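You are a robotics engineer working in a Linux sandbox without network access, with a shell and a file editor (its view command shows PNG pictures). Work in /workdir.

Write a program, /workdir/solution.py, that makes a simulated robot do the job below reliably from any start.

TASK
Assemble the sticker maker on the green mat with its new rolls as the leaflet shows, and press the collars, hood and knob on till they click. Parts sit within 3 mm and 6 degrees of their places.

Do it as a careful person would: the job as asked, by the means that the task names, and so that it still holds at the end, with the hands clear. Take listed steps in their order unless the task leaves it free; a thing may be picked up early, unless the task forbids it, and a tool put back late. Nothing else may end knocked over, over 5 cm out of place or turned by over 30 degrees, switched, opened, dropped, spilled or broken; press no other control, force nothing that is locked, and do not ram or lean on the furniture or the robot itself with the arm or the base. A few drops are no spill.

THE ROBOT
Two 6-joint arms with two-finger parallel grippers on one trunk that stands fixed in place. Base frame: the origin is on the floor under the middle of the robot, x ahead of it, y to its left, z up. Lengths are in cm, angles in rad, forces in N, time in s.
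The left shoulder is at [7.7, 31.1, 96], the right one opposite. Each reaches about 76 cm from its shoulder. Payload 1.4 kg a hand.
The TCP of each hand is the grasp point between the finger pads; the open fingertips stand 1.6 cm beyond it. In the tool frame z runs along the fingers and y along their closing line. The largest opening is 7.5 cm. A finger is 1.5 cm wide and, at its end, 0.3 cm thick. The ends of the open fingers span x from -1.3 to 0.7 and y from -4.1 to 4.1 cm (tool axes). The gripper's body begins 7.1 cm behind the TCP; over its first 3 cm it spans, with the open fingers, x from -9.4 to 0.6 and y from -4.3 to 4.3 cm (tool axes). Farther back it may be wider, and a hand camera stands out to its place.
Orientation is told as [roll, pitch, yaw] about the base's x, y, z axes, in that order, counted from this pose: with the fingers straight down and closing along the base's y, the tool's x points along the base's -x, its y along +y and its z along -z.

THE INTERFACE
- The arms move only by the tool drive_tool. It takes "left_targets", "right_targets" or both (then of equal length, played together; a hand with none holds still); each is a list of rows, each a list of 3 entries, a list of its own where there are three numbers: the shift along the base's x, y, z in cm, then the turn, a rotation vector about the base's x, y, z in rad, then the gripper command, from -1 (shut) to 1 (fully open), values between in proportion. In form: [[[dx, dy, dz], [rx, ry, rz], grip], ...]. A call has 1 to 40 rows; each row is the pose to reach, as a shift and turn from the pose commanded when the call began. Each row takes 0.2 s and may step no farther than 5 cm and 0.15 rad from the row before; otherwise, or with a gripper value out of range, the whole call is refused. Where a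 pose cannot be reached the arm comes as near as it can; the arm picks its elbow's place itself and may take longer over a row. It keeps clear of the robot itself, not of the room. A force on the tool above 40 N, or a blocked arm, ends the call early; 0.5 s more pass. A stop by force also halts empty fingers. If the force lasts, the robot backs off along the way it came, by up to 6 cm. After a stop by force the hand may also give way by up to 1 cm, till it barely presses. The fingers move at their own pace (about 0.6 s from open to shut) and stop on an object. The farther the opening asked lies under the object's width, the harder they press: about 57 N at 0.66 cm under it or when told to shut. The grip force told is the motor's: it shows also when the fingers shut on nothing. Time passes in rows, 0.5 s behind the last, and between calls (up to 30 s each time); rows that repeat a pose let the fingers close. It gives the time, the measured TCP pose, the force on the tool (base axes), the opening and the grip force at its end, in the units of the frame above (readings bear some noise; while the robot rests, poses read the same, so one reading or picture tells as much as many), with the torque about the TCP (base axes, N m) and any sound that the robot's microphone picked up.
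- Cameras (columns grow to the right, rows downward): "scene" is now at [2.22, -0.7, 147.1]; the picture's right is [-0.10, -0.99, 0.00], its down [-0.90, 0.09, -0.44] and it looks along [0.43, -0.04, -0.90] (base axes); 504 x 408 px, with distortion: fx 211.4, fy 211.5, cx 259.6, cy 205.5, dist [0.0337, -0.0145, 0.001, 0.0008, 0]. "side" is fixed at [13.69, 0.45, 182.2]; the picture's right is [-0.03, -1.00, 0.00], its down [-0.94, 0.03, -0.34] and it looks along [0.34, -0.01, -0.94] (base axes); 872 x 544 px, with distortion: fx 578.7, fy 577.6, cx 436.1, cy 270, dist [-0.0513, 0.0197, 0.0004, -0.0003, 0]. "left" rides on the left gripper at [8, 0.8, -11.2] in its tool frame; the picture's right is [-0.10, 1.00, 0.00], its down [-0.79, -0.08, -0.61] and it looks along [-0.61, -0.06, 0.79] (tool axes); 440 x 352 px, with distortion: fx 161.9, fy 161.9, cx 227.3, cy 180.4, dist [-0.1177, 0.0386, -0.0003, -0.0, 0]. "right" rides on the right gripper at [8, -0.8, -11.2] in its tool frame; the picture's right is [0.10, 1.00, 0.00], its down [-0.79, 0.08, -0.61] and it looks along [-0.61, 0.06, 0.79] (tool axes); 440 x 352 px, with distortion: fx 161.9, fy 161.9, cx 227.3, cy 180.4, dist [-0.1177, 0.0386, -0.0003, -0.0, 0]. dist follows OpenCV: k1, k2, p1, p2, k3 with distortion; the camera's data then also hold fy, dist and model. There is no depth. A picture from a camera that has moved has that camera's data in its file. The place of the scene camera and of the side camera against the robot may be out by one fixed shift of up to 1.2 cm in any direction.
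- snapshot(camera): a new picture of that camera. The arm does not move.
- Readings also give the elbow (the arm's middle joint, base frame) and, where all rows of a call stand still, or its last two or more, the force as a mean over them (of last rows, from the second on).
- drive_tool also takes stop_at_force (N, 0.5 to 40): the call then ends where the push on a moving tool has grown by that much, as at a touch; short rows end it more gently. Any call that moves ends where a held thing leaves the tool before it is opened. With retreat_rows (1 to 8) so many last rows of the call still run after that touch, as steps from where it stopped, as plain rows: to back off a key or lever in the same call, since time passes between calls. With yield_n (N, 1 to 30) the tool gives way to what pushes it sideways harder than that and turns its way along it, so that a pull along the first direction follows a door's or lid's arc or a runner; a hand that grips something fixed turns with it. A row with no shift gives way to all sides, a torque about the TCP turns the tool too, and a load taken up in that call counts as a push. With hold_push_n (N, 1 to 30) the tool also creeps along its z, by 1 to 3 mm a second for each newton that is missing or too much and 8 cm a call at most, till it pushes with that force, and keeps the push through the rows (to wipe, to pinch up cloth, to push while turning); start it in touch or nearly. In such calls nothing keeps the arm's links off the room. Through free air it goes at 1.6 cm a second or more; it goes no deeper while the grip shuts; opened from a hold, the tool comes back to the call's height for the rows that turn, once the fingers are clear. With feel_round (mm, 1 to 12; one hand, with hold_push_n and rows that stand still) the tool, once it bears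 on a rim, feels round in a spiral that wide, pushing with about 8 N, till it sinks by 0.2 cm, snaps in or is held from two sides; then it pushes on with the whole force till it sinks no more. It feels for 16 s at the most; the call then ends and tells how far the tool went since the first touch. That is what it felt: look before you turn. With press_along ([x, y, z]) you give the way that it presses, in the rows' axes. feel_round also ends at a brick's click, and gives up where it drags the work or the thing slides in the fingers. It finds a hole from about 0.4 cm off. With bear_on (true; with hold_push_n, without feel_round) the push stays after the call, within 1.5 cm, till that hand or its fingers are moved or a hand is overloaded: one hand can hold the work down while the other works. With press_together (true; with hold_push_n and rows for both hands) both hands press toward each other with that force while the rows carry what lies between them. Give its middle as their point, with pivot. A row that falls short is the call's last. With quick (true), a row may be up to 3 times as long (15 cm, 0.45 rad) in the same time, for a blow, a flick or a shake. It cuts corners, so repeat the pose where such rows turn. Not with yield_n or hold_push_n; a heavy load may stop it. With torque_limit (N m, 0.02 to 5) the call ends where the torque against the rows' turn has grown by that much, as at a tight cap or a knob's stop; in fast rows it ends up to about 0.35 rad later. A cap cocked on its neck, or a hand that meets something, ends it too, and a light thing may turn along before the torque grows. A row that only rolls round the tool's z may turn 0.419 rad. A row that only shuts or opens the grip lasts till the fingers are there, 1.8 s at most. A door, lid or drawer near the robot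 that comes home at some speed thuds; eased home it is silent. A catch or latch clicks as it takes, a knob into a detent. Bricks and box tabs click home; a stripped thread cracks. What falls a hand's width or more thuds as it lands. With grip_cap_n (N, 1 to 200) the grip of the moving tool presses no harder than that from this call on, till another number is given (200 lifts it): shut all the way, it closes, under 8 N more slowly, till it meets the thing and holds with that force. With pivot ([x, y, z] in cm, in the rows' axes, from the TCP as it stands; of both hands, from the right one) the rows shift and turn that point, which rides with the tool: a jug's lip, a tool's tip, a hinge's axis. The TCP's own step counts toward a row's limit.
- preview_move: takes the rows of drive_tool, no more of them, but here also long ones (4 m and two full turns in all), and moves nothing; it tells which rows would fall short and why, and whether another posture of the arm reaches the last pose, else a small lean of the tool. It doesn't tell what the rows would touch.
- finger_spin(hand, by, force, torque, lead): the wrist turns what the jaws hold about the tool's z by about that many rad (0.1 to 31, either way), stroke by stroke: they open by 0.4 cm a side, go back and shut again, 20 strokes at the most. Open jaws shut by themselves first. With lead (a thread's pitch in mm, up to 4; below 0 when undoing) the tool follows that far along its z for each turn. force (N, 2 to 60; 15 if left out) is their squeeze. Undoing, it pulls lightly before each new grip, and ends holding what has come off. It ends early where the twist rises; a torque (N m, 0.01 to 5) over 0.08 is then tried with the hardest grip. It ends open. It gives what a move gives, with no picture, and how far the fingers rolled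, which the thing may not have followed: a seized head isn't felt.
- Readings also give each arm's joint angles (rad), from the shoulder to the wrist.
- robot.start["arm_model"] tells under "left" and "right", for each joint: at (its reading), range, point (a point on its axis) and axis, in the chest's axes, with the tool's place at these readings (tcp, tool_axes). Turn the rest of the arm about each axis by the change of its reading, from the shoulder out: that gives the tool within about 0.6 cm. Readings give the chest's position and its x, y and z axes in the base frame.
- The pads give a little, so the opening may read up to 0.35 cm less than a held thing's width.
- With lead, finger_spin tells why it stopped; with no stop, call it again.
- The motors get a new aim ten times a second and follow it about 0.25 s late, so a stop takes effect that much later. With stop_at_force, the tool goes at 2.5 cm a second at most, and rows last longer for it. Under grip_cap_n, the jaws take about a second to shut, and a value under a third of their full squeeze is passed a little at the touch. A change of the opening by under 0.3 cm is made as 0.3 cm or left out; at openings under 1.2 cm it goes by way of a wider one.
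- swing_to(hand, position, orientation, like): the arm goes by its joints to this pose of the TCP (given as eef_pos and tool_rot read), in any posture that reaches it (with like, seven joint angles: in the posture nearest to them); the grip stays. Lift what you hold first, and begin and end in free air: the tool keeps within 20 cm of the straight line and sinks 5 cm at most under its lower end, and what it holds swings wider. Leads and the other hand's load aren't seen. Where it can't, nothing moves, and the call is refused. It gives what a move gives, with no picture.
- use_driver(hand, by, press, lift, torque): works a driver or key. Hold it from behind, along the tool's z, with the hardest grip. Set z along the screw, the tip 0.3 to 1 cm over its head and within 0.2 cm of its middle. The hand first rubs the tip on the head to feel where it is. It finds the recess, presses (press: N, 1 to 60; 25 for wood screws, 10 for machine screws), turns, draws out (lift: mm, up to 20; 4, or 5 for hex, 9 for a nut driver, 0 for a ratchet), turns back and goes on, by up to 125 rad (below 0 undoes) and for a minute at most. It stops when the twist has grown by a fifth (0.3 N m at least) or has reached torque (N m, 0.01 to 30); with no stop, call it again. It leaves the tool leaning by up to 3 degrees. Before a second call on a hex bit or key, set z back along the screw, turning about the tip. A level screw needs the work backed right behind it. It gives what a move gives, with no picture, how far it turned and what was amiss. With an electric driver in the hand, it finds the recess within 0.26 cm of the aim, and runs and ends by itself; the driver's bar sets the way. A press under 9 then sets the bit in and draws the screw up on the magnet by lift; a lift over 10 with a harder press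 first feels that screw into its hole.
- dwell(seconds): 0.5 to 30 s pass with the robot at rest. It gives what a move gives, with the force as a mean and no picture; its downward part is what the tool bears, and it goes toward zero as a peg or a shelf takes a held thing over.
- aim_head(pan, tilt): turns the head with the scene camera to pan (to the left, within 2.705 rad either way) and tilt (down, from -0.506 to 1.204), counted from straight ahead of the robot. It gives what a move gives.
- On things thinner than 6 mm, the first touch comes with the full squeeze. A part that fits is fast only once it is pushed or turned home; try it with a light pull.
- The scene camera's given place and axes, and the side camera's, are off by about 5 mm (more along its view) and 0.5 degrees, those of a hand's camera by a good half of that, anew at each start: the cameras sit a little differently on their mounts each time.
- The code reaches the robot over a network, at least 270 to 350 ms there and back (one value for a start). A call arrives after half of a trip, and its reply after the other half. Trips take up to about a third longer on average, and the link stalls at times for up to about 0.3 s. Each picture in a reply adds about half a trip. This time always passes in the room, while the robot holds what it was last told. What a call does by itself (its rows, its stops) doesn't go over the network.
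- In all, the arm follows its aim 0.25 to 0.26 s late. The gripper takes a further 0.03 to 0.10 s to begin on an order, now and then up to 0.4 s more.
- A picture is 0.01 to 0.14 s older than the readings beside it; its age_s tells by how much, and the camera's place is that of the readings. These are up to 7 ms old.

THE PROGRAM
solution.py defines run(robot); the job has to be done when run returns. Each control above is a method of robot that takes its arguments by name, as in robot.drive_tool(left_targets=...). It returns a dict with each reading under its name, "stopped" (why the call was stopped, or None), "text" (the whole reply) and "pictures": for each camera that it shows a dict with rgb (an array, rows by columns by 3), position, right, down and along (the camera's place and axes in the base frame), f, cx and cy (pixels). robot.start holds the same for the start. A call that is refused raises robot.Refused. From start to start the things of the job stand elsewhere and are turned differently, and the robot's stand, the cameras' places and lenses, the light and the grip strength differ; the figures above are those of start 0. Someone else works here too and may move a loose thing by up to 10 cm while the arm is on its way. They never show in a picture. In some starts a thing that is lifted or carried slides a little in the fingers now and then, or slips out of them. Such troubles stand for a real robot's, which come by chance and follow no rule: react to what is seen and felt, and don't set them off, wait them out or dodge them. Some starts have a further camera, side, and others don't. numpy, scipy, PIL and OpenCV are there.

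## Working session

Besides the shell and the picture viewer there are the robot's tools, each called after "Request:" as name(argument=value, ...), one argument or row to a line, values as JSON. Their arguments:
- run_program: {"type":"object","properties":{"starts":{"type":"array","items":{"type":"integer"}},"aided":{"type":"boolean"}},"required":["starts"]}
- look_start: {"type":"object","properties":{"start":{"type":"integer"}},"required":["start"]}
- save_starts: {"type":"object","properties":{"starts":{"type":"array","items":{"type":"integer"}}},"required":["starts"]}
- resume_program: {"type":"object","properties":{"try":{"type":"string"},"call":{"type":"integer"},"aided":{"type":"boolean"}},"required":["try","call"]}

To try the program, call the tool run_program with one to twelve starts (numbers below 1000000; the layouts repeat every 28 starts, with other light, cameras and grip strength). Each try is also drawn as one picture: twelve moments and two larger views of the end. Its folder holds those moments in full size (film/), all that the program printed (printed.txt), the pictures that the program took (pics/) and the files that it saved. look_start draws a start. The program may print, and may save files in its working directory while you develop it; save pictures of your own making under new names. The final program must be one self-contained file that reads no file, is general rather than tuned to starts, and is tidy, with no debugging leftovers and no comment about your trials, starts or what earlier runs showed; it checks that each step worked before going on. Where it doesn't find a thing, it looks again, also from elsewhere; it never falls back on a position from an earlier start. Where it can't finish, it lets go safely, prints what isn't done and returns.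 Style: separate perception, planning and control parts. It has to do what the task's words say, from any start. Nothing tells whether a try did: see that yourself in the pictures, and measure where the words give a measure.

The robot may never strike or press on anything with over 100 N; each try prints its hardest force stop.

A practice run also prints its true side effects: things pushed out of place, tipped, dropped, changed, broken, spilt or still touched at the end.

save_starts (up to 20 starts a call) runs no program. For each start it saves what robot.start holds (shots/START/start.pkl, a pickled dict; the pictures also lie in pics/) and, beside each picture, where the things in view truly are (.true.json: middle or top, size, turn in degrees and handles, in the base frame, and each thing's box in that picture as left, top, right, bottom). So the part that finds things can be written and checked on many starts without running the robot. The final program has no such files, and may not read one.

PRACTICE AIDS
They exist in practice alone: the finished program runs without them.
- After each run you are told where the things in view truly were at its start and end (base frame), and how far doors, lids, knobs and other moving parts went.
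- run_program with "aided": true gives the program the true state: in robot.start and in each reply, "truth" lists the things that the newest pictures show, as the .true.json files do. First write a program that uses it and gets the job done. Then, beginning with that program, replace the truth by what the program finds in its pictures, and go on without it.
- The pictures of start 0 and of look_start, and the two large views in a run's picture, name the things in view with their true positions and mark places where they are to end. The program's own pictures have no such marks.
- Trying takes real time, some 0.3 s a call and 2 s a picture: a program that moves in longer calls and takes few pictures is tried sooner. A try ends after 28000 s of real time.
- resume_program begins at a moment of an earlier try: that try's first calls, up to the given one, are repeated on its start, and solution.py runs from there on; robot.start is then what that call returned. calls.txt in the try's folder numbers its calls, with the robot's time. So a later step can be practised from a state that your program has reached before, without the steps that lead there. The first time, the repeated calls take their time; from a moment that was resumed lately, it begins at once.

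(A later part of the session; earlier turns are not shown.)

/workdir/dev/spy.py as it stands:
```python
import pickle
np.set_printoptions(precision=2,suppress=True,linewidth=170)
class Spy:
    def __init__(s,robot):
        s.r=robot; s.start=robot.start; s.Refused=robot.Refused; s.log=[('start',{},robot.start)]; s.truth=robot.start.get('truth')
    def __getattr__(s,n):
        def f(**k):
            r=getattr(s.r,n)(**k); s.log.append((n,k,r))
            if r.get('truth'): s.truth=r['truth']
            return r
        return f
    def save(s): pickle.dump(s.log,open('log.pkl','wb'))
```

```bash
cd /workdir; wc -l src/*; cat src/00_head.py src/10_geometry.py src/20_camera.py
```

```text
    16 src/00_head.py
   168 src/10_geometry.py
   304 src/20_camera.py
   200 src/30_shapes.py
   349 src/40_finding.py
   322 src/50_planning.py
   238 src/60_arm.py
   500 src/70_skills.py
  2097 total
"""Assembles the sticker maker on the green mat, in the order of its leaflet.

Lengths are in cm and angles in rad. The world frame is the mat's: its origin is the middle of
the mat's top, x points away from the robot, y to the robot's left and z up. The mat's printed
grid tells where a hand's camera truly is, which the readings of the soft arms do not.
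"""
from collections import namedtuple
from contextlib import suppress
from copy import copy
from functools import lru_cache
from itertools import product

import cv2
import numpy as np
from scipy.spatial.transform import Rotation


# =============================================================================================
# Geometry
# =============================================================================================

UP = np.array([0., 0., 1.])
FINGERS_DOWN = np.diag([-1., 1., -1.])


def rotation(vector):
    return Rotation.from_rotvec(np.array(vector, float)).as_matrix()


def rotvec(matrix):
    return Rotation.from_matrix(matrix).as_rotvec()


def about(axis, angle):
    """Rotation matrix (or a stack of them) about the x, y or z axis, given as 0, 1 or 2."""
    angle = np.asarray(angle, float)
    i, j = (axis + 1) % 3, (axis + 2) % 3
    out = np.zeros(angle.shape + (3, 3))
    out[..., axis, axis] = 1
    out[..., i, i] = out[..., j, j] = np.cos(angle)
    out[..., j, i] = np.sin(angle)
    out[..., i, j] = -np.sin(angle)
    return out


def pose(turn=np.eye(3), place=(0, 0, 0)):
    turn, place = np.asarray(turn, float), np.asarray(place, float)
    out = np.zeros(np.broadcast_shapes(turn.shape[:-2], place.shape[:-1]) + (4, 4))
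    out[..., :3, :3], out[..., :3, 3], out[..., 3, 3] = turn, place, 1
    return out


def flat_pose(x, y, z=0., yaw=0.):
    return pose(about(2, yaw), (x, y, z))


def inverse(frame):
    turn = np.swapaxes(frame[..., :3, :3], -1, -2)
    return pose(turn, -(turn @ frame[..., :3, 3:])[..., 0])


def apply(frame, points):
    """The points moved by a pose, or by each of a stack of poses."""
    points = np.asarray(points, float)
    place = frame[..., None, :3, 3] if points.ndim > 1 else frame[..., :3, 3]
    return points @ np.swapaxes(frame[..., :3, :3], -1, -2) + place


def shifted(frame, shift):
    return pose(frame[..., :3, :3], frame[..., :3, 3] + shift)


def twisted(frame, twist):
    """The frame moved by a shift and a turn about its own origin, both along the outer axes."""
    return pose(rotation(twist[3:]) @ frame[:3, :3], frame[:3, 3] + twist[:3])


def twist_between(start, goal):
    return np.r_[goal[:3, 3] - start[:3, 3], rotvec(goal[:3, :3] @ start[:3, :3].T)]


def length(vectors):
    return np.linalg.norm(vectors, axis=-1)


def unit(vectors):
    return vectors / np.maximum(length(vectors), 1e-9)[..., None]


def turn_onto(start, goal):
    """The least rotation that takes one direction onto another."""
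    axis = np.cross(start, goal)
    return rotation(unit(axis) * np.arctan2(length(axis), np.dot(start, goal)))


def tilt_of(frame):
    return np.arccos(np.clip(frame[..., 2, 2], -1, 1))


def yaw_of(frame):
    return np.arctan2(frame[..., 1, 0], frame[..., 0, 0])


def wrapped(angle, period=2 * np.pi):
    return (angle + period / 2) % period - period / 2


def tool_turn(yaw, pitch=0., roll=0.):
    """Tool axes. With pitch the fingers point ahead along the yaw; roll tips the closing line."""
    return about(2, yaw) @ about(1, -np.asarray(pitch)) @ about(0, roll) @ FINGERS_DOWN


# ---- The arm's links, in the robot's base frame ----

SIDES = {'left': 1, 'right': -1}
JOINT_LOW = np.array([-2.583, -1.536, 0.24, -1.536, 0.035, -2.059])
JOINT_HIGH = np.array([3.019, 2.059, 3.054, 1.536, 3.107, 2.059])
SHOULDER_OUT, UPPER_ARM, WRIST_DROP = 2., 26.4, 7.4
FOREARM = np.array([24.5, 0., 6.])
WRIST_TO_TCP = np.array([-4.4, 0., -16.63])
TRUNK_FRONT, TRUNK_TOP = 15.9, 85.5  # the edge of the plate that carries the arms


def shoulder(side):
    return np.array([6., 30. * side, 96.])


def forward(q, side):
    """The tool's pose for six joint angles (or a stack of them)."""
    q = np.moveaxis(np.asarray(q, float), -1, 0)
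    turn = about(2, -side * q[0])
    place = shoulder(side) + turn[..., 0] * SHOULDER_OUT
    turn = turn @ about(1, q[1])
    place = place + turn[..., 2] * UPPER_ARM
    turn = turn @ about(1, q[2] - np.pi / 2)
    place = place + turn @ FOREARM
    turn = turn @ about(1, q[3] - np.pi / 2)
    place = place - turn[..., 2] * WRIST_DROP
    turn = turn @ about(0, side * (q[4] - np.pi / 2)) @ about(2, side * q[5])
    return pose(turn @ FINGERS_DOWN, place + turn @ WRIST_TO_TCP)


def joints_for(tool, side):
    """Joint angles for a tool pose (or a stack); out of reach, the elbow is beyond its limit."""
    turn = tool[..., :3, :3] @ FINGERS_DOWN
    wrist = tool[..., :3, 3] - turn @ WRIST_TO_TCP - shoulder(side)
    bearing = np.arctan2(wrist[..., 1], wrist[..., 0])
    local = about(2, -bearing) @ turn
    lean = np.arctan2(local[..., 0, 2], local[..., 2, 2])
    swing = -np.arcsin(np.clip(local[..., 1, 2], -1, 1))
    spin = np.arctan2(local[..., 1, 0], local[..., 1, 1])
    out = np.hypot(wrist[..., 0], wrist[..., 1]) - SHOULDER_OUT + WRIST_DROP * np.sin(lean)
    up = wrist[..., 2] + WRIST_DROP * np.cos(lean)
    fore = length(FOREARM)
    cosine = (out ** 2 + up ** 2 - UPPER_ARM ** 2 - fore ** 2) / (2 * UPPER_ARM * fore)
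    bend = np.arccos(np.clip(cosine, -1, 1))
    lift = np.arctan2(out, up) - np.arctan2(fore * np.sin(bend), UPPER_ARM + fore * np.cos(bend))
    elbow = bend + np.arctan2(FOREARM[2], FOREARM[0])
    return np.stack([-side * bearing, lift, elbow - np.maximum(cosine - 1, 0),
                     lean - lift - elbow + np.pi, side * swing + np.pi / 2, side * spin], -1)


def joint_margin(q):
    """How far the joints are from their limits; a nearly straight elbow counts for less."""
    room = np.minimum(q - JOINT_LOW, JOINT_HIGH - q)
    room[..., 2] *= 0.3
    return room.min(-1)


def within_limits(q):
    return np.clip(q, JOINT_LOW + [.04, .04, .1, .04, .04, .04], JOINT_HIGH - .04)


def wrist_lever(q, side):
    """The longer of the levers that an upright force at the TCP has on the wrist's two hinges."""
    heights = forward(q[..., None, :] + .01 * np.eye(6)[[0, 3, 4]], side)[..., 2, 3]
    return abs(heights - heights[..., :1]).max(-1) / .01


def jacobian(q, side):
    here, moved = forward(q, side), forward(q + 1e-5 * np.eye(6), side)
    turns = rotvec(moved[:, :3, :3] @ here[:3, :3].T)
    return np.c_[moved[:, :3, 3] - here[:3, 3], turns].T / 1e-5


# =============================================================================================
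# Perception: cameras
# =============================================================================================

MAT_HALF = np.array([16., 33.])
MAT_THICKNESS = 0.9
MAT_HEIGHT = 74.9
GRID_STEP = 2.
GRID_ORIGIN = np.array([0., 1.])
FULL_OPENING = 7.5

# A finger's outline as its own camera sees it (tool frame, y outward from the pad).
FINGER_BACK = np.array([[.72, .243, 1.22], [.69, .435, .32], [.66, .596, -.48],
                        [.66, .746, -1.28], [.66, 1.298, -2.58], [.64, 1.865, -3.88]])
FINGER_SLANT = np.array([[-.726, .012, 1.12], [-1.663, .016, .12], [-2.685, .079, -1.08],
                         [-3.642, .153, -2.08], [-4.575, .225, -3.08]])
FINGER_TIP = np.array([.564, .13, 1.6])
# Cross sections of a finger: z, least x, greatest x, thickness.
FINGER_SECTIONS = np.array([[1.6, -.45, .6, .2], [.3, -1.5, .7, .45], [-1.3, -2.9, .7, .78],
                            [-3.1, -4.7, .7, 1.6], [-4.3, -7., .7, 2.1], [-5., -9.5, .7, 2.4],
                            [-6.6, -9.7, .8, 2.6]])


def sample(image, uv):
    """Bilinear samples of a float image."""
    x = np.clip(uv[..., 0], 0, image.shape[1] - 1.001)
    y = np.clip(uv[..., 1], 0, image.shape[0] - 1.001)
    i, j = y.astype(int), x.astype(int)
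    a, b = y - i, x - j
    if image.ndim == 3:
        a, b = a[..., None], b[..., None]
    return ((image[i, j] * (1 - b) + image[i, j + 1] * b) * (1 - a)
            + (image[i + 1, j] * (1 - b) + image[i + 1, j + 1] * b) * a)


def profiles(image, uv, normals, reach):
    """The image's change along each normal, at half-pixel offsets up to the reach."""
    offsets = np.arange(-reach - 1, reach + 1.01, .5)
    line = uv[:, None] + normals[:, None] * offsets[:, None]
    along = .6 * (normals[:, ::-1] * [1, -1])[:, None]
    values = (sample(image, line - along) + sample(image, line) + sample(image, line + along)) / 3
    return offsets[1:-1], values[:, 2:] - values[:, :-2]


def best_peaks(offsets, strength, preference=1.):
    """Sub-pixel place and height of the best local maximum in each row."""
    middle = strength[:, 1:-1]
    is_peak = (middle >= strength[:, :-2]) & (middle > strength[:, 2:]) & (middle > 0)
    k = np.argmax(middle * is_peak * preference, 1) + 1
    rows = np.arange(len(k))
    a, b, c = strength[rows, k - 1], strength[rows, k], strength[rows, k + 1]
    fine = np.clip(.25 * (a - c) / np.minimum(a - 2 * b + c, -1e-6), -.5, .5)
    return offsets[k] + fine, b * is_peak.any(1)


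class View:
    """A picture, its lens and the pose of its camera."""

    def __init__(self, picture):
        self.rgb = np.ascontiguousarray(picture['rgb'], np.uint8)
        self.height, self.width = self.rgb.shape[:2]
        self.focal = np.array([picture['f'], picture.get('fy', picture['f'])], float)
        self.centre = np.array([picture['cx'], picture['cy']], float)
        self.dist = np.array(picture.get('dist', np.zeros(5)), float)
        u, _, v = np.linalg.svd(np.array([picture[k] for k in ('right', 'down', 'along')]).T)
        self.told = pose(u @ v, picture['position'])
        self.frame = self.told
        self.blocked = np.zeros((self.height, self.width), bool)
        self.taken = self.tinted = self.blocked.copy()  # where parts are; where the clear hood alone is
        self.on_grid = False

    @property
    def eye(self):
        return self.frame[:3, 3]

    def project(self, points, frame=None):
        frame = self.frame if frame is None else frame
        local = (points - frame[:3, 3]) @ frame[:3, :3]
        depth = np.maximum(local[..., 2], 1e-2)
        x, y = local[..., 0] / depth, local[..., 1] / depth
        r2 = np.minimum(x * x + y * y, 6.)
        k1, k2, p1, p2, k3 = self.dist
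        gain = 1 + r2 * (k1 + r2 * (k2 + r2 * k3))
        bent = np.stack([x * gain + 2 * p1 * x * y + p2 * (r2 + 2 * x * x),
                         y * gain + p1 * (r2 + 2 * y * y) + 2 * p2 * x * y], -1)
        return bent * self.focal + self.centre

    def rays(self, uv):
        """Directions of pixels in the camera's own frame."""
        lens = np.array([[self.focal[0], 0, self.centre[0]], [0, self.focal[1], self.centre[1]],
                         [0, 0, 1]])
        flat = cv2.undistortPointsIter(np.asarray(uv, float).reshape(-1, 1, 2), lens, self.dist,
                                       None, None, (3, 30, 1e-7))[:, 0]
        return np.c_[flat, np.ones(len(flat))]

    def on_plane(self, uv, z):
        rays = self.rays(uv) @ self.frame[:3, :3].T
        return self.eye + rays * ((z - self.eye[2]) / np.minimum(rays[:, 2], -1e-3))[:, None]

    def shows(self, uv, border=4):
        """Which pixels lie in the picture and are not covered by the hand."""
        inside = (uv >= border).all(-1) & (uv < [self.width - border, self.height - border]).all(-1)
        spots = np.where(inside[..., None], uv + .5, 0).astype(int)
        return inside & ~self.blocked[spots[..., 1], spots[..., 0]]

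    def block_hand(self, mount, opening):
        """Marks the pixels that the camera's own gripper covers."""
        mask = np.zeros(self.blocked.shape, np.uint8)
        solids = [[(x, y, z) for x in (-9., .9) for y in (-4.3, 0, 4.3) for z in (-6.5, -8.5)]]
        for sign in (-1, 1):
            for pair in zip(FINGER_SECTIONS[:-1], FINGER_SECTIONS[1:]):
                solids.append([(x, sign * (opening / 2 + y), z) for z, low, high, thick in pair
                               for x in (low, high) for y in (0, thick)])
        for solid in solids:
            uv = np.clip(self.project(np.array(solid), mount), -2000, 2000)
            cv2.fillConvexPoly(mask, cv2.convexHull(np.round(uv).astype(np.int32)), 1)
        mask[int(self.project(np.array([1., 0, -7.5]), mount)[1]):, 80:-80] = 1
        self.blocked = cv2.dilate(mask, np.ones((3, 3), np.uint8)) > 0

    def block_trunk(self):
        """Marks the pixels that the robot's trunk covers."""
        rows, columns = np.mgrid[0:self.height:4, 0:self.width:4]
        rays = self.rays(np.c_[columns.ravel(), rows.ravel()]) @ self.told[:3, :3].T
        x, _, z = self.told[:3, 3]
        crossing = x + rays[:, 0] * min(TRUNK_TOP - z, 0) / np.minimum(rays[:, 2], -1e-3)
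        hidden = (crossing < TRUNK_FRONT + .8).reshape(rows.shape)
        self.blocked |= hidden.repeat(4, 0).repeat(4, 1)[:self.height, :self.width]


def finger_outline(opening):
    """Points on both fingers' outlines, with the outline's direction and its outward side."""
    rows = [np.r_[FINGER_TIP, 0, 1, 0, 0, 0, 1]] * 3
    for line, outward in ((FINGER_BACK, 1), (FINGER_SLANT, -1)):
        for a, b in zip(line[:-1], line[1:]):
            rows += [np.r_[a + (b - a) * t, b - a, 0, outward, 0] for t in (.17, .5, .83)]
    rows = np.array(rows).reshape(-1, 3, 3)
    rows[:, 0, 1] += opening / 2
    return np.swapaxes(np.r_[rows, rows * [1, -1, 1]], 0, 1)


def fit_mount(told, views, opening):
    """The camera's true pose on its gripper, from the dark outline of the open fingers."""
    points, tangents, outward = finger_outline(opening)
    images = [np.log(view.rgb.astype(np.float32).mean(2) + 40) for view in views]
    lens, prior, twist = views[0], np.diag([10.] * 3 + [4e4] * 3), np.zeros(6)
    for reach in (12, 9, 6, 4, 3, 2, 2, 2):
        mount = twisted(told, twist)
        uv = lens.project(points, mount)
        normals = unit(lens.project(points + .01 * tangents, mount) - uv)[:, ::-1] * [1, -1]
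        normals *= np.sign(((lens.project(points + .01 * outward, mount) - uv) * normals).sum(1))[:, None]
        slopes = [profiles(image, uv, normals, reach) for image in images]
        miss, height = best_peaks(slopes[0][0], np.mean([slope for _, slope in slopes], 0))
        jac = np.array([((lens.project(points, twisted(told, twist + 1e-5 * e)) - uv) * normals).sum(1)
                        for e in np.eye(6)]).T / 1e-5
        weight = 10 * np.clip(height / .15, 0, 1) / (1 + (miss / (.3 * reach)) ** 2)
        twist += np.linalg.solve(jac.T @ (jac * weight[:, None]) + prior,
                                 jac.T @ (weight * miss) - prior @ twist)
    return twisted(told, twist), np.median(abs(miss))


# ---- The mat and its grid ----

def mat_and_wood(rgb):
    """Masks of the mat's green and of the table's wood."""
    r, g, b = np.moveaxis(rgb.astype(np.float32) + 4, -1, 0)
    green = (g > 1.12 * r) & (g > 1.03 * b) & (b > .88 * r) & (b > .66 * g)
    wood = (r > 1.15 * g) & (r < 1.65 * g) & (g > 1.15 * b) & (g < 1.7 * b) & (r > 70)
    return green, wood


def find_mat(view):
    """The mat's pose in the robot's base frame and how green it is, from an overview picture."""
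    cell = .25
    xs, ys = np.arange(0, 100, cell), np.arange(-80, 80, cell)
    cells = np.stack(np.meshgrid(xs, ys, [MAT_HEIGHT], indexing='ij'), -1)[:, :, 0]
    green, wood = mat_and_wood(cv2.medianBlur(view.rgb, 3))
    evidence = green.astype(np.float32) - wood
    inner, outer = (tuple(int(2 * (half + rim) / cell) + 1 for half in MAT_HALF[::-1]) for rim in (0, 2))
    best = None
    for yaw in np.radians(np.arange(-12, 12.1, .5)):
        uv = view.project(cells @ about(2, yaw).T, view.told).astype(np.float32)
        flat = cv2.remap(evidence, uv[..., 0], uv[..., 1], cv2.INTER_LINEAR)
        inside = cv2.boxFilter(flat, -1, inner, normalize=False, borderType=cv2.BORDER_CONSTANT)
        score = 2 * inside - cv2.boxFilter(flat, -1, outer, normalize=False, borderType=cv2.BORDER_CONSTANT)
        at = np.unravel_index(np.argmax(score), score.shape)
        if best is None or score[at] > best[0]:
            best = score[at], pose(about(2, yaw), about(2, yaw) @ cells[at]), inside[at] / np.prod(inner)
    return best[1:]


def grid_ridges(view):
    """Sub-pixel points on the mat's pale lines, with each line's normal and strength."""
    smooth = cv2.medianBlur(view.rgb, 7)
    green = (mat_and_wood(smooth)[0] | view.tinted & (smooth[..., 0] < 1.35 * smooth[..., 1]) & (smooth[..., 1] < 150)) & ~view.blocked
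    green = cv2.erode(green.astype(np.uint8), np.ones((5, 5), np.uint8), borderValue=0) > 0
    light = cv2.GaussianBlur(np.log(view.rgb.astype(np.float32).mean(2) + 10), (0, 0), .9)
    gx, gy = (cv2.Sobel(light, cv2.CV_32F, i, 1 - i, ksize=1) / 2 for i in (1, 0))
    xx, yy = (cv2.Sobel(light, cv2.CV_32F, i, 2 - i, ksize=1) for i in (2, 0))
    xy = cv2.Sobel(light, cv2.CV_32F, 1, 1, ksize=3) / 4
    angle = .5 * np.arctan2(cv2.GaussianBlur(-2 * xy, (0, 0), 1.5), cv2.GaussianBlur(yy - xx, (0, 0), 1.5))
    nx, ny = np.cos(angle), np.sin(angle)
    bend = xx * nx * nx + 2 * xy * nx * ny + yy * ny * ny
    offset = -(gx * nx + gy * ny) / np.minimum(bend, -1e-6)
    sharpest = (xx + yy) / 2 - np.hypot((xx - yy) / 2, xy)
    ridge = green & (bend < -.02) & (bend < .8 * sharpest) & (abs(offset) * np.maximum(abs(nx), abs(ny)) < .55)
    rows, columns = np.nonzero(ridge)
    normals = np.c_[nx[ridge], ny[ridge]]
    return np.c_[columns, rows] + normals * offset[ridge][:, None], normals, -bend[ridge]


GridFit = namedtuple('GridFit', 'frame share count spread')


def lock_on_grid(frame, focal, rays, planes, weight, height_doubt):
    """Fits a camera pose to the grid's lines, starting with those in the thick of the view."""
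    turn, eye, every = frame[:3, :3].copy(), frame[:3, 3].copy(), np.arange(len(rays))
    normal = planes @ turn.T
    along = (abs(normal[:, 1]) < abs(normal[:, 0])).astype(int)
    across = 1 - along
    out = rays @ turn.T
    usable = (out[:, 2] < -.25 * length(out)) & (abs(normal[every, along]) < .25)
    if usable.sum() < 40:
        return GridFit(frame, 0., 0, np.full(6, 9.))
    slope = out[:, :2] / np.maximum(-out[:, 2:], 1e-3)
    vote = weight * usable / (1 + (slope ** 2).sum(1))
    seed = slope[np.argmin(length(slope - np.average(slope, 0, vote)) + 1e3 * ~usable)]
    far = length(slope - seed) * eye[2]
    vote = vote * np.exp(-(far / 6) ** 2)
    heights = eye[2] + np.arange(-height_doubt, height_doubt, .1)
    waves = np.stack([np.exp(2j * np.pi / GRID_STEP * np.outer(heights, slope[across == k, k]))
                      @ vote[across == k] for k in (0, 1)], 1)
    best = np.argmax(abs(waves).sum(1))
    eye[2] = heights[best]
    eye[:2] += wrapped(GRID_ORIGIN - np.angle(waves[best]) * GRID_STEP / (2 * np.pi) - eye[:2], GRID_STEP)
    direction, prior, total = np.eye(3)[along], np.diag([0, 0, 1., 300, 300, 300]), np.zeros(6)
    for scale, radius in ((3, 5), (2, 6), (1.5, 8), (1, 11), (1, 15), (1, 22), (.7, 40), (.5, 99), (.4, 99), (.4, 99)):
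        out = rays @ turn.T
        hit = (eye - out * (eye[2] / np.minimum(out[:, 2], -1e-3))[:, None])[every, across]
        line = np.zeros(rays.shape)
        line[every, across] = hit - wrapped(hit - GRID_ORIGIN[across], GRID_STEP)
        plane = np.cross(line - eye, direction)
        size = length(plane)[:, None]
        miss = (plane / size * out).sum(1) * focal
        jac = np.c_[np.cross(out, direction), np.cross(out, plane)] / size * focal
        trust = weight * usable * (far < radius) / (1 + (miss / scale) ** 2) ** 2
        information = jac.T @ (jac * trust[:, None]) + 1e-3 * np.eye(6)
        step = np.linalg.solve(information + prior, -jac.T @ (trust * miss) - prior @ total)
        total += step
        eye, turn = eye + step[:3], rotation(step[3:]) @ turn
    count = int(((abs(miss) < .7) & usable).sum())
    return GridFit(pose(turn, eye), count / usable.sum(), count, .3 * np.sqrt(np.diag(np.linalg.inv(information))))


def cell_costs(view, frame, shifts):
    """How badly the mat's edges in the picture go with each shift of the camera by whole cells."""
    rows, columns = (a.ravel() for a in np.mgrid[2:view.height:4, 2:view.width:4])
    green, wood = (mask[rows, columns] for mask in mat_and_wood(cv2.medianBlur(view.rgb, 3)))
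    out = view.rays(np.c_[columns, rows]) @ frame[:3, :3].T
    steep = (out[:, 2] < -.25 * length(out)) & ~view.blocked[rows, columns]
    hits = frame[:2, 3] - out[:, :2] * (frame[2, 3] / np.minimum(out[:, 2:], -1e-3))
    beyond = (abs(hits + shifts[:, None]) - MAT_HALF).max(-1)
    wood &= ~view.taken[rows, columns]
    wrong = ((green & (beyond > .5) & (beyond < 5) | wood & (beyond < -.5) & (beyond > -5)) & steep).sum(1)
    return .3 * wrong / (1 + wrong.min() / 15)


def register_on_grid(view, doubt):
    """The camera's pose from the grid, given a guess in view.frame that is off by about doubt.

    Returns the fit and by how much its grid cell beats the next best one, or None.
    """
    uv, normals, strength = grid_ridges(view)
    if len(uv) < 80:
        return None
    rays = view.rays(uv)
    planes = unit(np.cross(rays, view.rays(uv + normals[:, ::-1] * [1, -1])))
    weight = np.minimum(strength, .1) * 10
    guess = turn = view.frame[:3, :3]
    for scale in (.2, .12, .08, .06, .05, .05):
        normal = planes @ turn.T
        direction = np.eye(3)[(abs(normal[:, 1]) < abs(normal[:, 0])).astype(int)]
        miss, jac = (normal * direction).sum(1), np.cross(normal, direction)
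        trust = weight / (1 + (miss / scale) ** 2) ** 2
        turn = rotation(np.linalg.solve(jac.T @ (jac * trust[:, None]) + .01 * np.eye(3), -jac.T @ (trust * miss))) @ turn
    lever = np.array([0, 0, 12.])
    anchor = apply(view.frame, lever)
    starts = [turn, guess] + [about(axis, angle) @ turn for axis in (0, 1) for angle in (-.04, .04)]
    best, clutter = None, .2 * view.tinted[uv[:, 1].astype(int), uv[:, 0].astype(int)].mean()
    for start in starts:
        fit = lock_on_grid(pose(start, anchor - start @ lever), view.focal[0], rays, planes, weight,
                           min(.5 + 2 * doubt, 3.))
        if best is None or fit.share > best.share:
            best = fit
        if best.share > .88 - clutter:
            break
    if best.share < .7 - clutter or best.count < 70:
        return None
    off = apply(best.frame, lever)[:2] - anchor[:2]
    shifts = GRID_STEP * (np.mgrid[-2:3, -2:3].reshape(2, -1).T - np.round(off / GRID_STEP))
    costs = cell_costs(view, best.frame, shifts) + .5 * (length(off + shifts) / doubt) ** 2
    first, second = np.argsort(costs)[:2]
    return best._replace(frame=shifted(best.frame, np.r_[shifts[first], 0])), costs[second] - costs[first]
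```

```bash
cd /workdir; cat src/30_shapes.py; cat dev/r_full.py dev/build.py
```

```text
# =============================================================================================
# Perception: the shapes of the parts, and fitting them to edges in the pictures
# =============================================================================================

# Upright solids in a part's own frame, whose origin is the middle of its underside.
# A cylinder or box of no height is only a line on a face, such as the rim of a hole.
Cylinder = namedtuple('Cylinder', 'x y radius low high')
Box = namedtuple('Box', 'x y half_x half_y low high')

PLATE_TOP = 1.
ROLLER_PINS = [Cylinder(1.2, y, .29, PLATE_TOP, 4.23) for y in (1.05, -1.05)]
SPINDLES = [Cylinder(-5.02, y, .6, PLATE_TOP, 4.85) for y in (3.3, -3.3)]
SPINDLE_STUBS = [Cylinder(s.x, s.y, .38, s.high, 5.7) for s in SPINDLES]
SPOOL_PIN = Cylinder(5.5, 3.4, .39, PLATE_TOP, 3.43)
SLOT_BLOCK = Box(5.6, -1.6, 2.1, .56, PLATE_TOP, 2.08)
SLOT = Box(5.6, -1.6, 1.73, .23, 2.08, 2.08)
RAILS = ([Box(0, y, 7., .16, PLATE_TOP, 1.7) for y in (6.45, -6.45)]
         + [Box(x, 0, .16, 5., PLATE_TOP, 1.7) for x in (8.45, -8.45)])
HOOD_SHELL = Box(0, 0, 9., 7., 0, 5.3)
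HOOD_BAR = Box(0, 0, 1.93, .63, 5.3, 7.2)
HOOD_RING = [Cylinder(SPOOL_PIN.x, SPOOL_PIN.y, radius, 5.33, 5.33) for radius in (.81, 1.13)]
HOLDER = Box(0, 0, 2.3, .8, 0, .97)
TRUNK = Box(0, 0, TRUNK_FRONT, 40., 60., TRUNK_TOP)
SPOOL_FLANGE = Cylinder(0, 0, 2.1, 4.1, 5.)
SPOOL_NECK = Cylinder(0, 0, .69, 5., 5.5)
SPOOL_STUB = Cylinder(0, 0, .39, 5.5, 6.5)


def bored(radius, height, *rims):
    return [Cylinder(0, 0, radius, 0, height)] + [Cylinder(0, 0, r, height, height) for r in rims]


SHAPES = {
    'base': [Box(0, 0, 9., 7., 0, PLATE_TOP), SPOOL_PIN, SLOT_BLOCK, SLOT, *ROLLER_PINS, *SPINDLES,
             *SPINDLE_STUBS, *RAILS],
    'roller': bored(1., 3.8, .3),
    'guide': [Box(0, 0, 1.7, .19, 0, 4.)],
    'spool': [Cylinder(0, 0, 2.1, 0, .3), Cylinder(0, 0, 1.19, .3, 4.1), SPOOL_FLANGE, SPOOL_NECK,
              SPOOL_STUB],
    'adhesive roll': bored(2.5, 3.8, .62),
    'backing roll': bored(2.5, 3.8, .62),
    'collar': bored(1.18, .95, .36),
    'hood': [HOOD_SHELL, HOOD_BAR, *HOOD_RING],
    'knob': bored(1.66, 1.8),
}


def volume_points(shape, step, inset=0.):
    """Points all through a shape and on its faces, which lie by the inset within the true ones."""
    clouds = []
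    for solid in shape:
        half = np.array([solid[2], solid[-3], (solid.high - solid.low) / 2])
        if half[2] == 0:
            continue
        half = np.maximum(half - inset, .02)
        axes = [np.linspace(-1, 1, max(int(np.ceil(2 * h / step)) + 1, 3 if k < 2 else 2)) for k, h in enumerate(half)]
        cloud = np.stack(np.meshgrid(*axes), -1).reshape(-1, 3)
        if isinstance(solid, Cylinder):
            cloud[:, :2] = unit(cloud[:, :2]) * abs(cloud[:, :2]).max(1)[:, None]
        clouds.append(cloud * half + [solid.x, solid.y, (solid.low + solid.high) / 2])
    return np.vstack(clouds) if clouds else np.zeros((0, 3))


def distance(points, things, most=3.):
    """Signed distance from points to the nearest of the things, given as (shape, pose), up to most."""
    flat = points.reshape(-1, 3)
    nearest = np.array(np.broadcast_to(most, points.shape[:-1]), float).ravel()
    for shape, frame in things:
        solids = [solid for solid in shape if solid.high > solid.low]
        reach = np.max([(abs(s.x) + s[2], abs(s.y) + s[-3], max(s.high, -s.low)) for s in solids], 0)
        local = (flat - frame[:3, 3]) @ frame[:3, :3]
        beyond = abs(local) - reach
        near = np.flatnonzero((beyond[:, 0] < nearest) & (beyond[:, 1] < nearest) & (beyond[:, 2] < nearest))
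        x, y, z = local[near].T
        for solid in solids:
            above = np.maximum(z - solid.high, solid.low - z)
            if isinstance(solid, Cylinder):
                beside = np.hypot(x - solid.x, y - solid.y) - solid.radius
            else:
                beside = outside(abs(x - solid.x) - solid.half_x, abs(y - solid.y) - solid.half_y)
            nearest[near] = np.minimum(nearest[near], outside(beside, above))
    return nearest.reshape(points.shape[:-1])


def outside(a, b):
    """Signed distance to a corner, from the signed distances to its two faces."""
    return np.hypot(np.maximum(a, 0), np.maximum(b, 0)) + np.minimum(np.maximum(a, b), 0)


def edge_points(shape, eye, step):
    """Points on a shape's edges and outline as seen from the eye, and the edges' directions."""
    points, directions = [], []

    def add_line(start, end):
        count = int(length(end - start) / step)
        points.append(start + np.outer((np.arange(count) + .5) / max(count, 1), end - start))
        directions.append(np.tile(unit(end - start), (count, 1)))

    for solid in shape:
        foot, rise = np.array([solid.x, solid.y, solid.low]), UP * (solid.high - solid.low)
        if isinstance(solid, Cylinder):
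            angles = np.linspace(0, 2 * np.pi, max(8, int(2 * np.pi * solid.radius / step)), endpoint=False)
            spokes = about(2, angles)
            for z in {solid.low, solid.high}:
                points.append(spokes[..., 0] * solid.radius + [solid.x, solid.y, z])
                directions.append(spokes[..., 1])
            sight = eye - foot
            spread = np.arccos(min(solid.radius / max(length(sight[:2]), 1e-6), 1))
            for angle in np.arctan2(sight[1], sight[0]) + np.array([-spread, spread]):
                start = foot + about(2, angle)[:, 0] * solid.radius
                add_line(start, start + rise)
        else:
            corners = foot + np.array([[1, 1, 0], [1, -1, 0], [-1, -1, 0], [-1, 1, 0]]) * [solid.half_x, solid.half_y, 0]
            for start, end in zip(corners, np.roll(corners, 1, 0)):
                add_line(start, start + rise)
                for z in {0, rise[2]}:
                    add_line(start + UP * z, end + UP * z)
    return np.vstack(points), np.vstack(directions)


def hides(shape, points, eye, inset=.03):
    """Which points lie behind the shape as seen from the eye, all in the shape's frame."""
    far = length(eye - points)
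    way = (eye - points) / far[:, None]
    way = np.where(abs(way) < 1e-9, 1e-9, way)
    hidden = np.zeros(len(points), bool)
    for solid in shape:
        if solid.high == solid.low:
            continue
        span = (np.array([solid.low + inset, solid.high - inset]) - points[:, 2:]) / way[:, 2:]
        enter, leave, offset = span.min(1), span.max(1), points[:, :2] - solid[:2]
        if isinstance(solid, Cylinder):
            a, b = (way[:, :2] ** 2).sum(1), (offset * way[:, :2]).sum(1)
            root = b * b - a * ((offset ** 2).sum(1) - (solid.radius - inset) ** 2)
            half = np.sqrt(np.maximum(root, 0))
            enter = np.maximum(enter, (-b - half) / a)
            leave = np.where(root > 0, np.minimum(leave, (-b + half) / a), -1)
        else:
            for k in (0, 1):
                span = (np.array([-1, 1]) * (solid[2 + k] - inset) - offset[:, k:k + 1]) / way[:, k:k + 1]
                enter, leave = np.maximum(enter, span.min(1)), np.minimum(leave, span.max(1))
        hidden |= (leave > np.maximum(enter, 0)) & (enter < far)
    return hidden


def covered(points, eye, others, inset=-.1):
    """Which points are hidden by any of the other things, given as (shape, pose)."""
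    hidden = np.zeros(len(points), bool)
    for shape, frame in others:
        back = inverse(frame)
        hidden |= hides(shape, apply(back, points), apply(back, eye), inset)
    return hidden


Fit = namedtuple('Fit', 'frame support count spread')
ON_MAT = np.array([1., 1., .01, .002, .002, .3])
ANY_POSE = np.array([1., 1., 1., .4, .4, .3])


def fit_edges(shape, frame, views, doubt=ON_MAT, others=(), reaches=(3, 2, 1.5, 1.5), step=.25):
    """Refines a pose so that the shape's edges lie on edges in the views.

    The doubt tells how far the pose may shift and turn. The support is the share of the
    visible edge points that lie on an edge in the end.
    """
    start, prior = frame, np.diag(1 / np.asarray(doubt) ** 2)
    for reach in reaches:
        jacs, misses, weights = [], [], []
        for view in views:
            eye = apply(inverse(frame), view.eye)
            local, along = edge_points(shape, eye, step)
            world = apply(frame, local)
            uv = view.project(world)
            seen = view.shows(uv) & ((world - view.eye) @ view.frame[:3, 2] > 3)
            seen[seen] = ~hides(shape, local[seen], eye) & ~covered(world[seen], view.eye, others)
            if seen.sum() < 4:
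                continue
            world, uv = world[seen], uv[seen]
            tangents = (view.project(world + .02 * along[seen] @ frame[:3, :3].T) - uv) / .02
            normals = unit(tangents)[:, ::-1] * [1, -1]
            offsets, change = profiles(view.rgb.astype(np.float32), uv, normals, reach)
            miss, height = best_peaks(offsets, length(change), np.exp(-.85 * (offsets[1:-1] / reach) ** 2))
            slope = np.array([((view.project(world + .01 * e) - uv) * normals).sum(1) for e in np.eye(3)]).T / .01
            jacs.append(np.c_[slope, np.cross(world - frame[:3, 3], slope)])
            misses.append(miss)
            weights.append(np.c_[np.clip((height - 3) / 22, 0, 1), np.minimum(length(tangents) * step / 2, 1)])
        if not jacs:
            return Fit(frame, 0., 0, np.asarray(doubt, float))
        jac, miss, (clear, share) = np.vstack(jacs), np.concatenate(misses), np.vstack(weights).T
        twist, gone = np.zeros(6), twist_between(start, frame)
        for scale in (.6, .45, .3, .3, .3):
            left = miss - jac @ twist
            trust = 6 * clear * share / (1 + (left / (scale * reach)) ** 2)
            information = jac.T @ (jac * trust[:, None]) + prior
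            twist = np.linalg.solve(information, jac.T @ (trust * miss) - prior @ gone)
        frame = twisted(frame, twist)
    support = np.average(np.sqrt(clear) * np.exp(-(left / .7) ** 2), weights=share)
    return Fit(frame, support, share.sum(), np.sqrt(np.diag(np.linalg.inv(information))))

import time as _time, traceback, io, builtins
KIND={'sticker maker base':'base','adhesive roll':'adhesive roll','pinch roller':'roller','backing paper roll':'backing roll','take-up spool':'spool','exit guide':'guide','retaining collar':'collar','clear hood':'hood','winding knob':'knob'}
LOG=open('log.txt','w',buffering=1); _print=builtins.print; SPY=[None]; MAT=[None]
def log(*a): _print('%4d'%(len(SPY[0].log)-1),*a,file=LOG)
def print(*a): log('!!',*a); _print(len(SPY[0].log)-1,*a)
def mm(t): return '[%s | %s]'%(' '.join('%.1f'%x for x in t[:3]*10),' '.join('%.1f'%x for x in np.degrees(t[3:])))
def desc(T): return 'y%.0f p%.0f'%(np.degrees(np.arctan2(-T[0,1],T[1,1])),np.degrees(np.arcsin(-T[2,0])))
def terr(kind,frame):
    T=SPY[0].log[-1][2].get('truth') or []
    for n,k,r in SPY[0].log:
        if MAT[0] is not None: break
        for t in r.get('truth') or []:
            if 'board' in t['name']: MAT[0]=flat_pose(*t['centre'],np.radians(t['yaw']+90))
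    if MAT[0] is None: return ''
    c=apply(frame,middle_of(kind)); o=[(apply(inverse(MAT[0]),t['centre'])-c,t['tilt']) for t in T if KIND.get(t['name'])==kind]
    if not o: return 'T?'
    d,tl=min(o,key=lambda x:length(x[0])); return 'T(%s t%.0f/%.0f)'%(' '.join('%.1f'%x for x in d*10),tl,np.degrees(tilt_of(frame)))
class Stop(BaseException): pass
class Dev(Assembler):
    def note(s,tag,*f):
        if tag=='inhand': log('   inhand',f[0] if f[0].any() else '','w%.2f'%s.arm.width,terr(f[1].part.kind,s.tool_in(f[2])@f[1].frame),'' if f[2].on_grid else 'OFFGRID')
        elif tag in('refit','seated'): log('  ',tag,f[0].kind,mm(f[1]),'%.2f n%d'%(f[2].support,f[2].count),terr(f[0].kind,f[2].frame) if f[0].kind!='base' else '','' if f[3].on_grid else 'OFFGRID',*[[float(x) for x in y] for y in f[4:]])
        elif tag=='leg': l=f[1]; log('LEG',f[0].kind,l.arm.name,'c%.1f w%.1f'%(l.cost,l.hold.width),'take',desc(l.take@l.hold.frame),l.take[:2,3],'t%.0f'%np.degrees(tilt_of(l.take)),'put',desc(l.put@l.hold.frame),l.put[:2,3],'t%.0f'%np.degrees(tilt_of(l.put)),'' if l.last else 'relay')
        elif tag=='press': r=SPY[0].log[-1][2]; log('   press',f[0],r[s.arm.name+'_wrist_force'])
        else: log('  ',tag,*[mm(x) if np.shape(x)==(6,) else x for x in f])
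    def look(s):
        if len(SPY[0].log)>900: raise Stop()
        return Assembler.look(s)
VIEWS=[]; ME=[]; _look=Arm.look
def spy_look(arm,glass):
    v=_look(arm,glass); s=ME[0]
    VIEWS.append(dict(v.__dict__,rgb=None,labels=None,tinted=None,taken=None,blocked=np.packbits(v.blocked),call=len(SPY[0].log)-1,arm=arm.name,mount=arm.mount,mat_colour=arm.mat_colour,width_=arm.width,load=s.load and (s.load.part.kind,s.load.frame),things=[(p.kind,s.scene.frame_of(p)) for p in s.scene.parts])); return v
Arm.look=spy_look
def run(robot):
    SPY[0]=robot=Spy(robot); t0=_time.process_time(); a=Dev(robot); ME.append(a)
    try:
        for stage in (a.assemble, lambda: a.persist(a.withdraw)):
            try: stage()
            except Impasse as e: print('Cannot go on:',e)
        print('LEFT',[st.kind for st in STEPS if not a.scene.fitted(st)])
    except (Exception,Stop): print(traceback.format_exc()[-900:])
    finally:
        log('cpu %.0f'%(_time.process_time()-t0))
        for i,(n,k,r) in enumerate(robot.log):
            if n=='dwell': log('dwell',i)
            if n=='drive_tool' and 'reach' in r['text']: log('short',i,[l[:100] for l in r['text'].split('\n') if 'reach' in l])
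        robot.save(); pickle.dump((inverse(a.arms[0].model.from_base),VIEWS),open('views.pkl','wb'))
import glob,sys,os
def text(upto=None):
    return ''.join(open(f).read() for f in sorted(glob.glob('/workdir/src/[0-9]*.py')))
if __name__=='__main__':
    t=text(); open('/workdir/dev/lib.py','w').write(t)
    if len(sys.argv)>1 and sys.argv[1]=='final': open('/workdir/solution.py','w').write(t.rstrip()+'\n')
    elif len(sys.argv)>1: open('/workdir/solution.py','w').write(t+'\n'+open('/workdir/dev/spy.py').read()+'\n'+open(sys.argv[1]).read())
    print(len(t.split('\n')),'lines')
```

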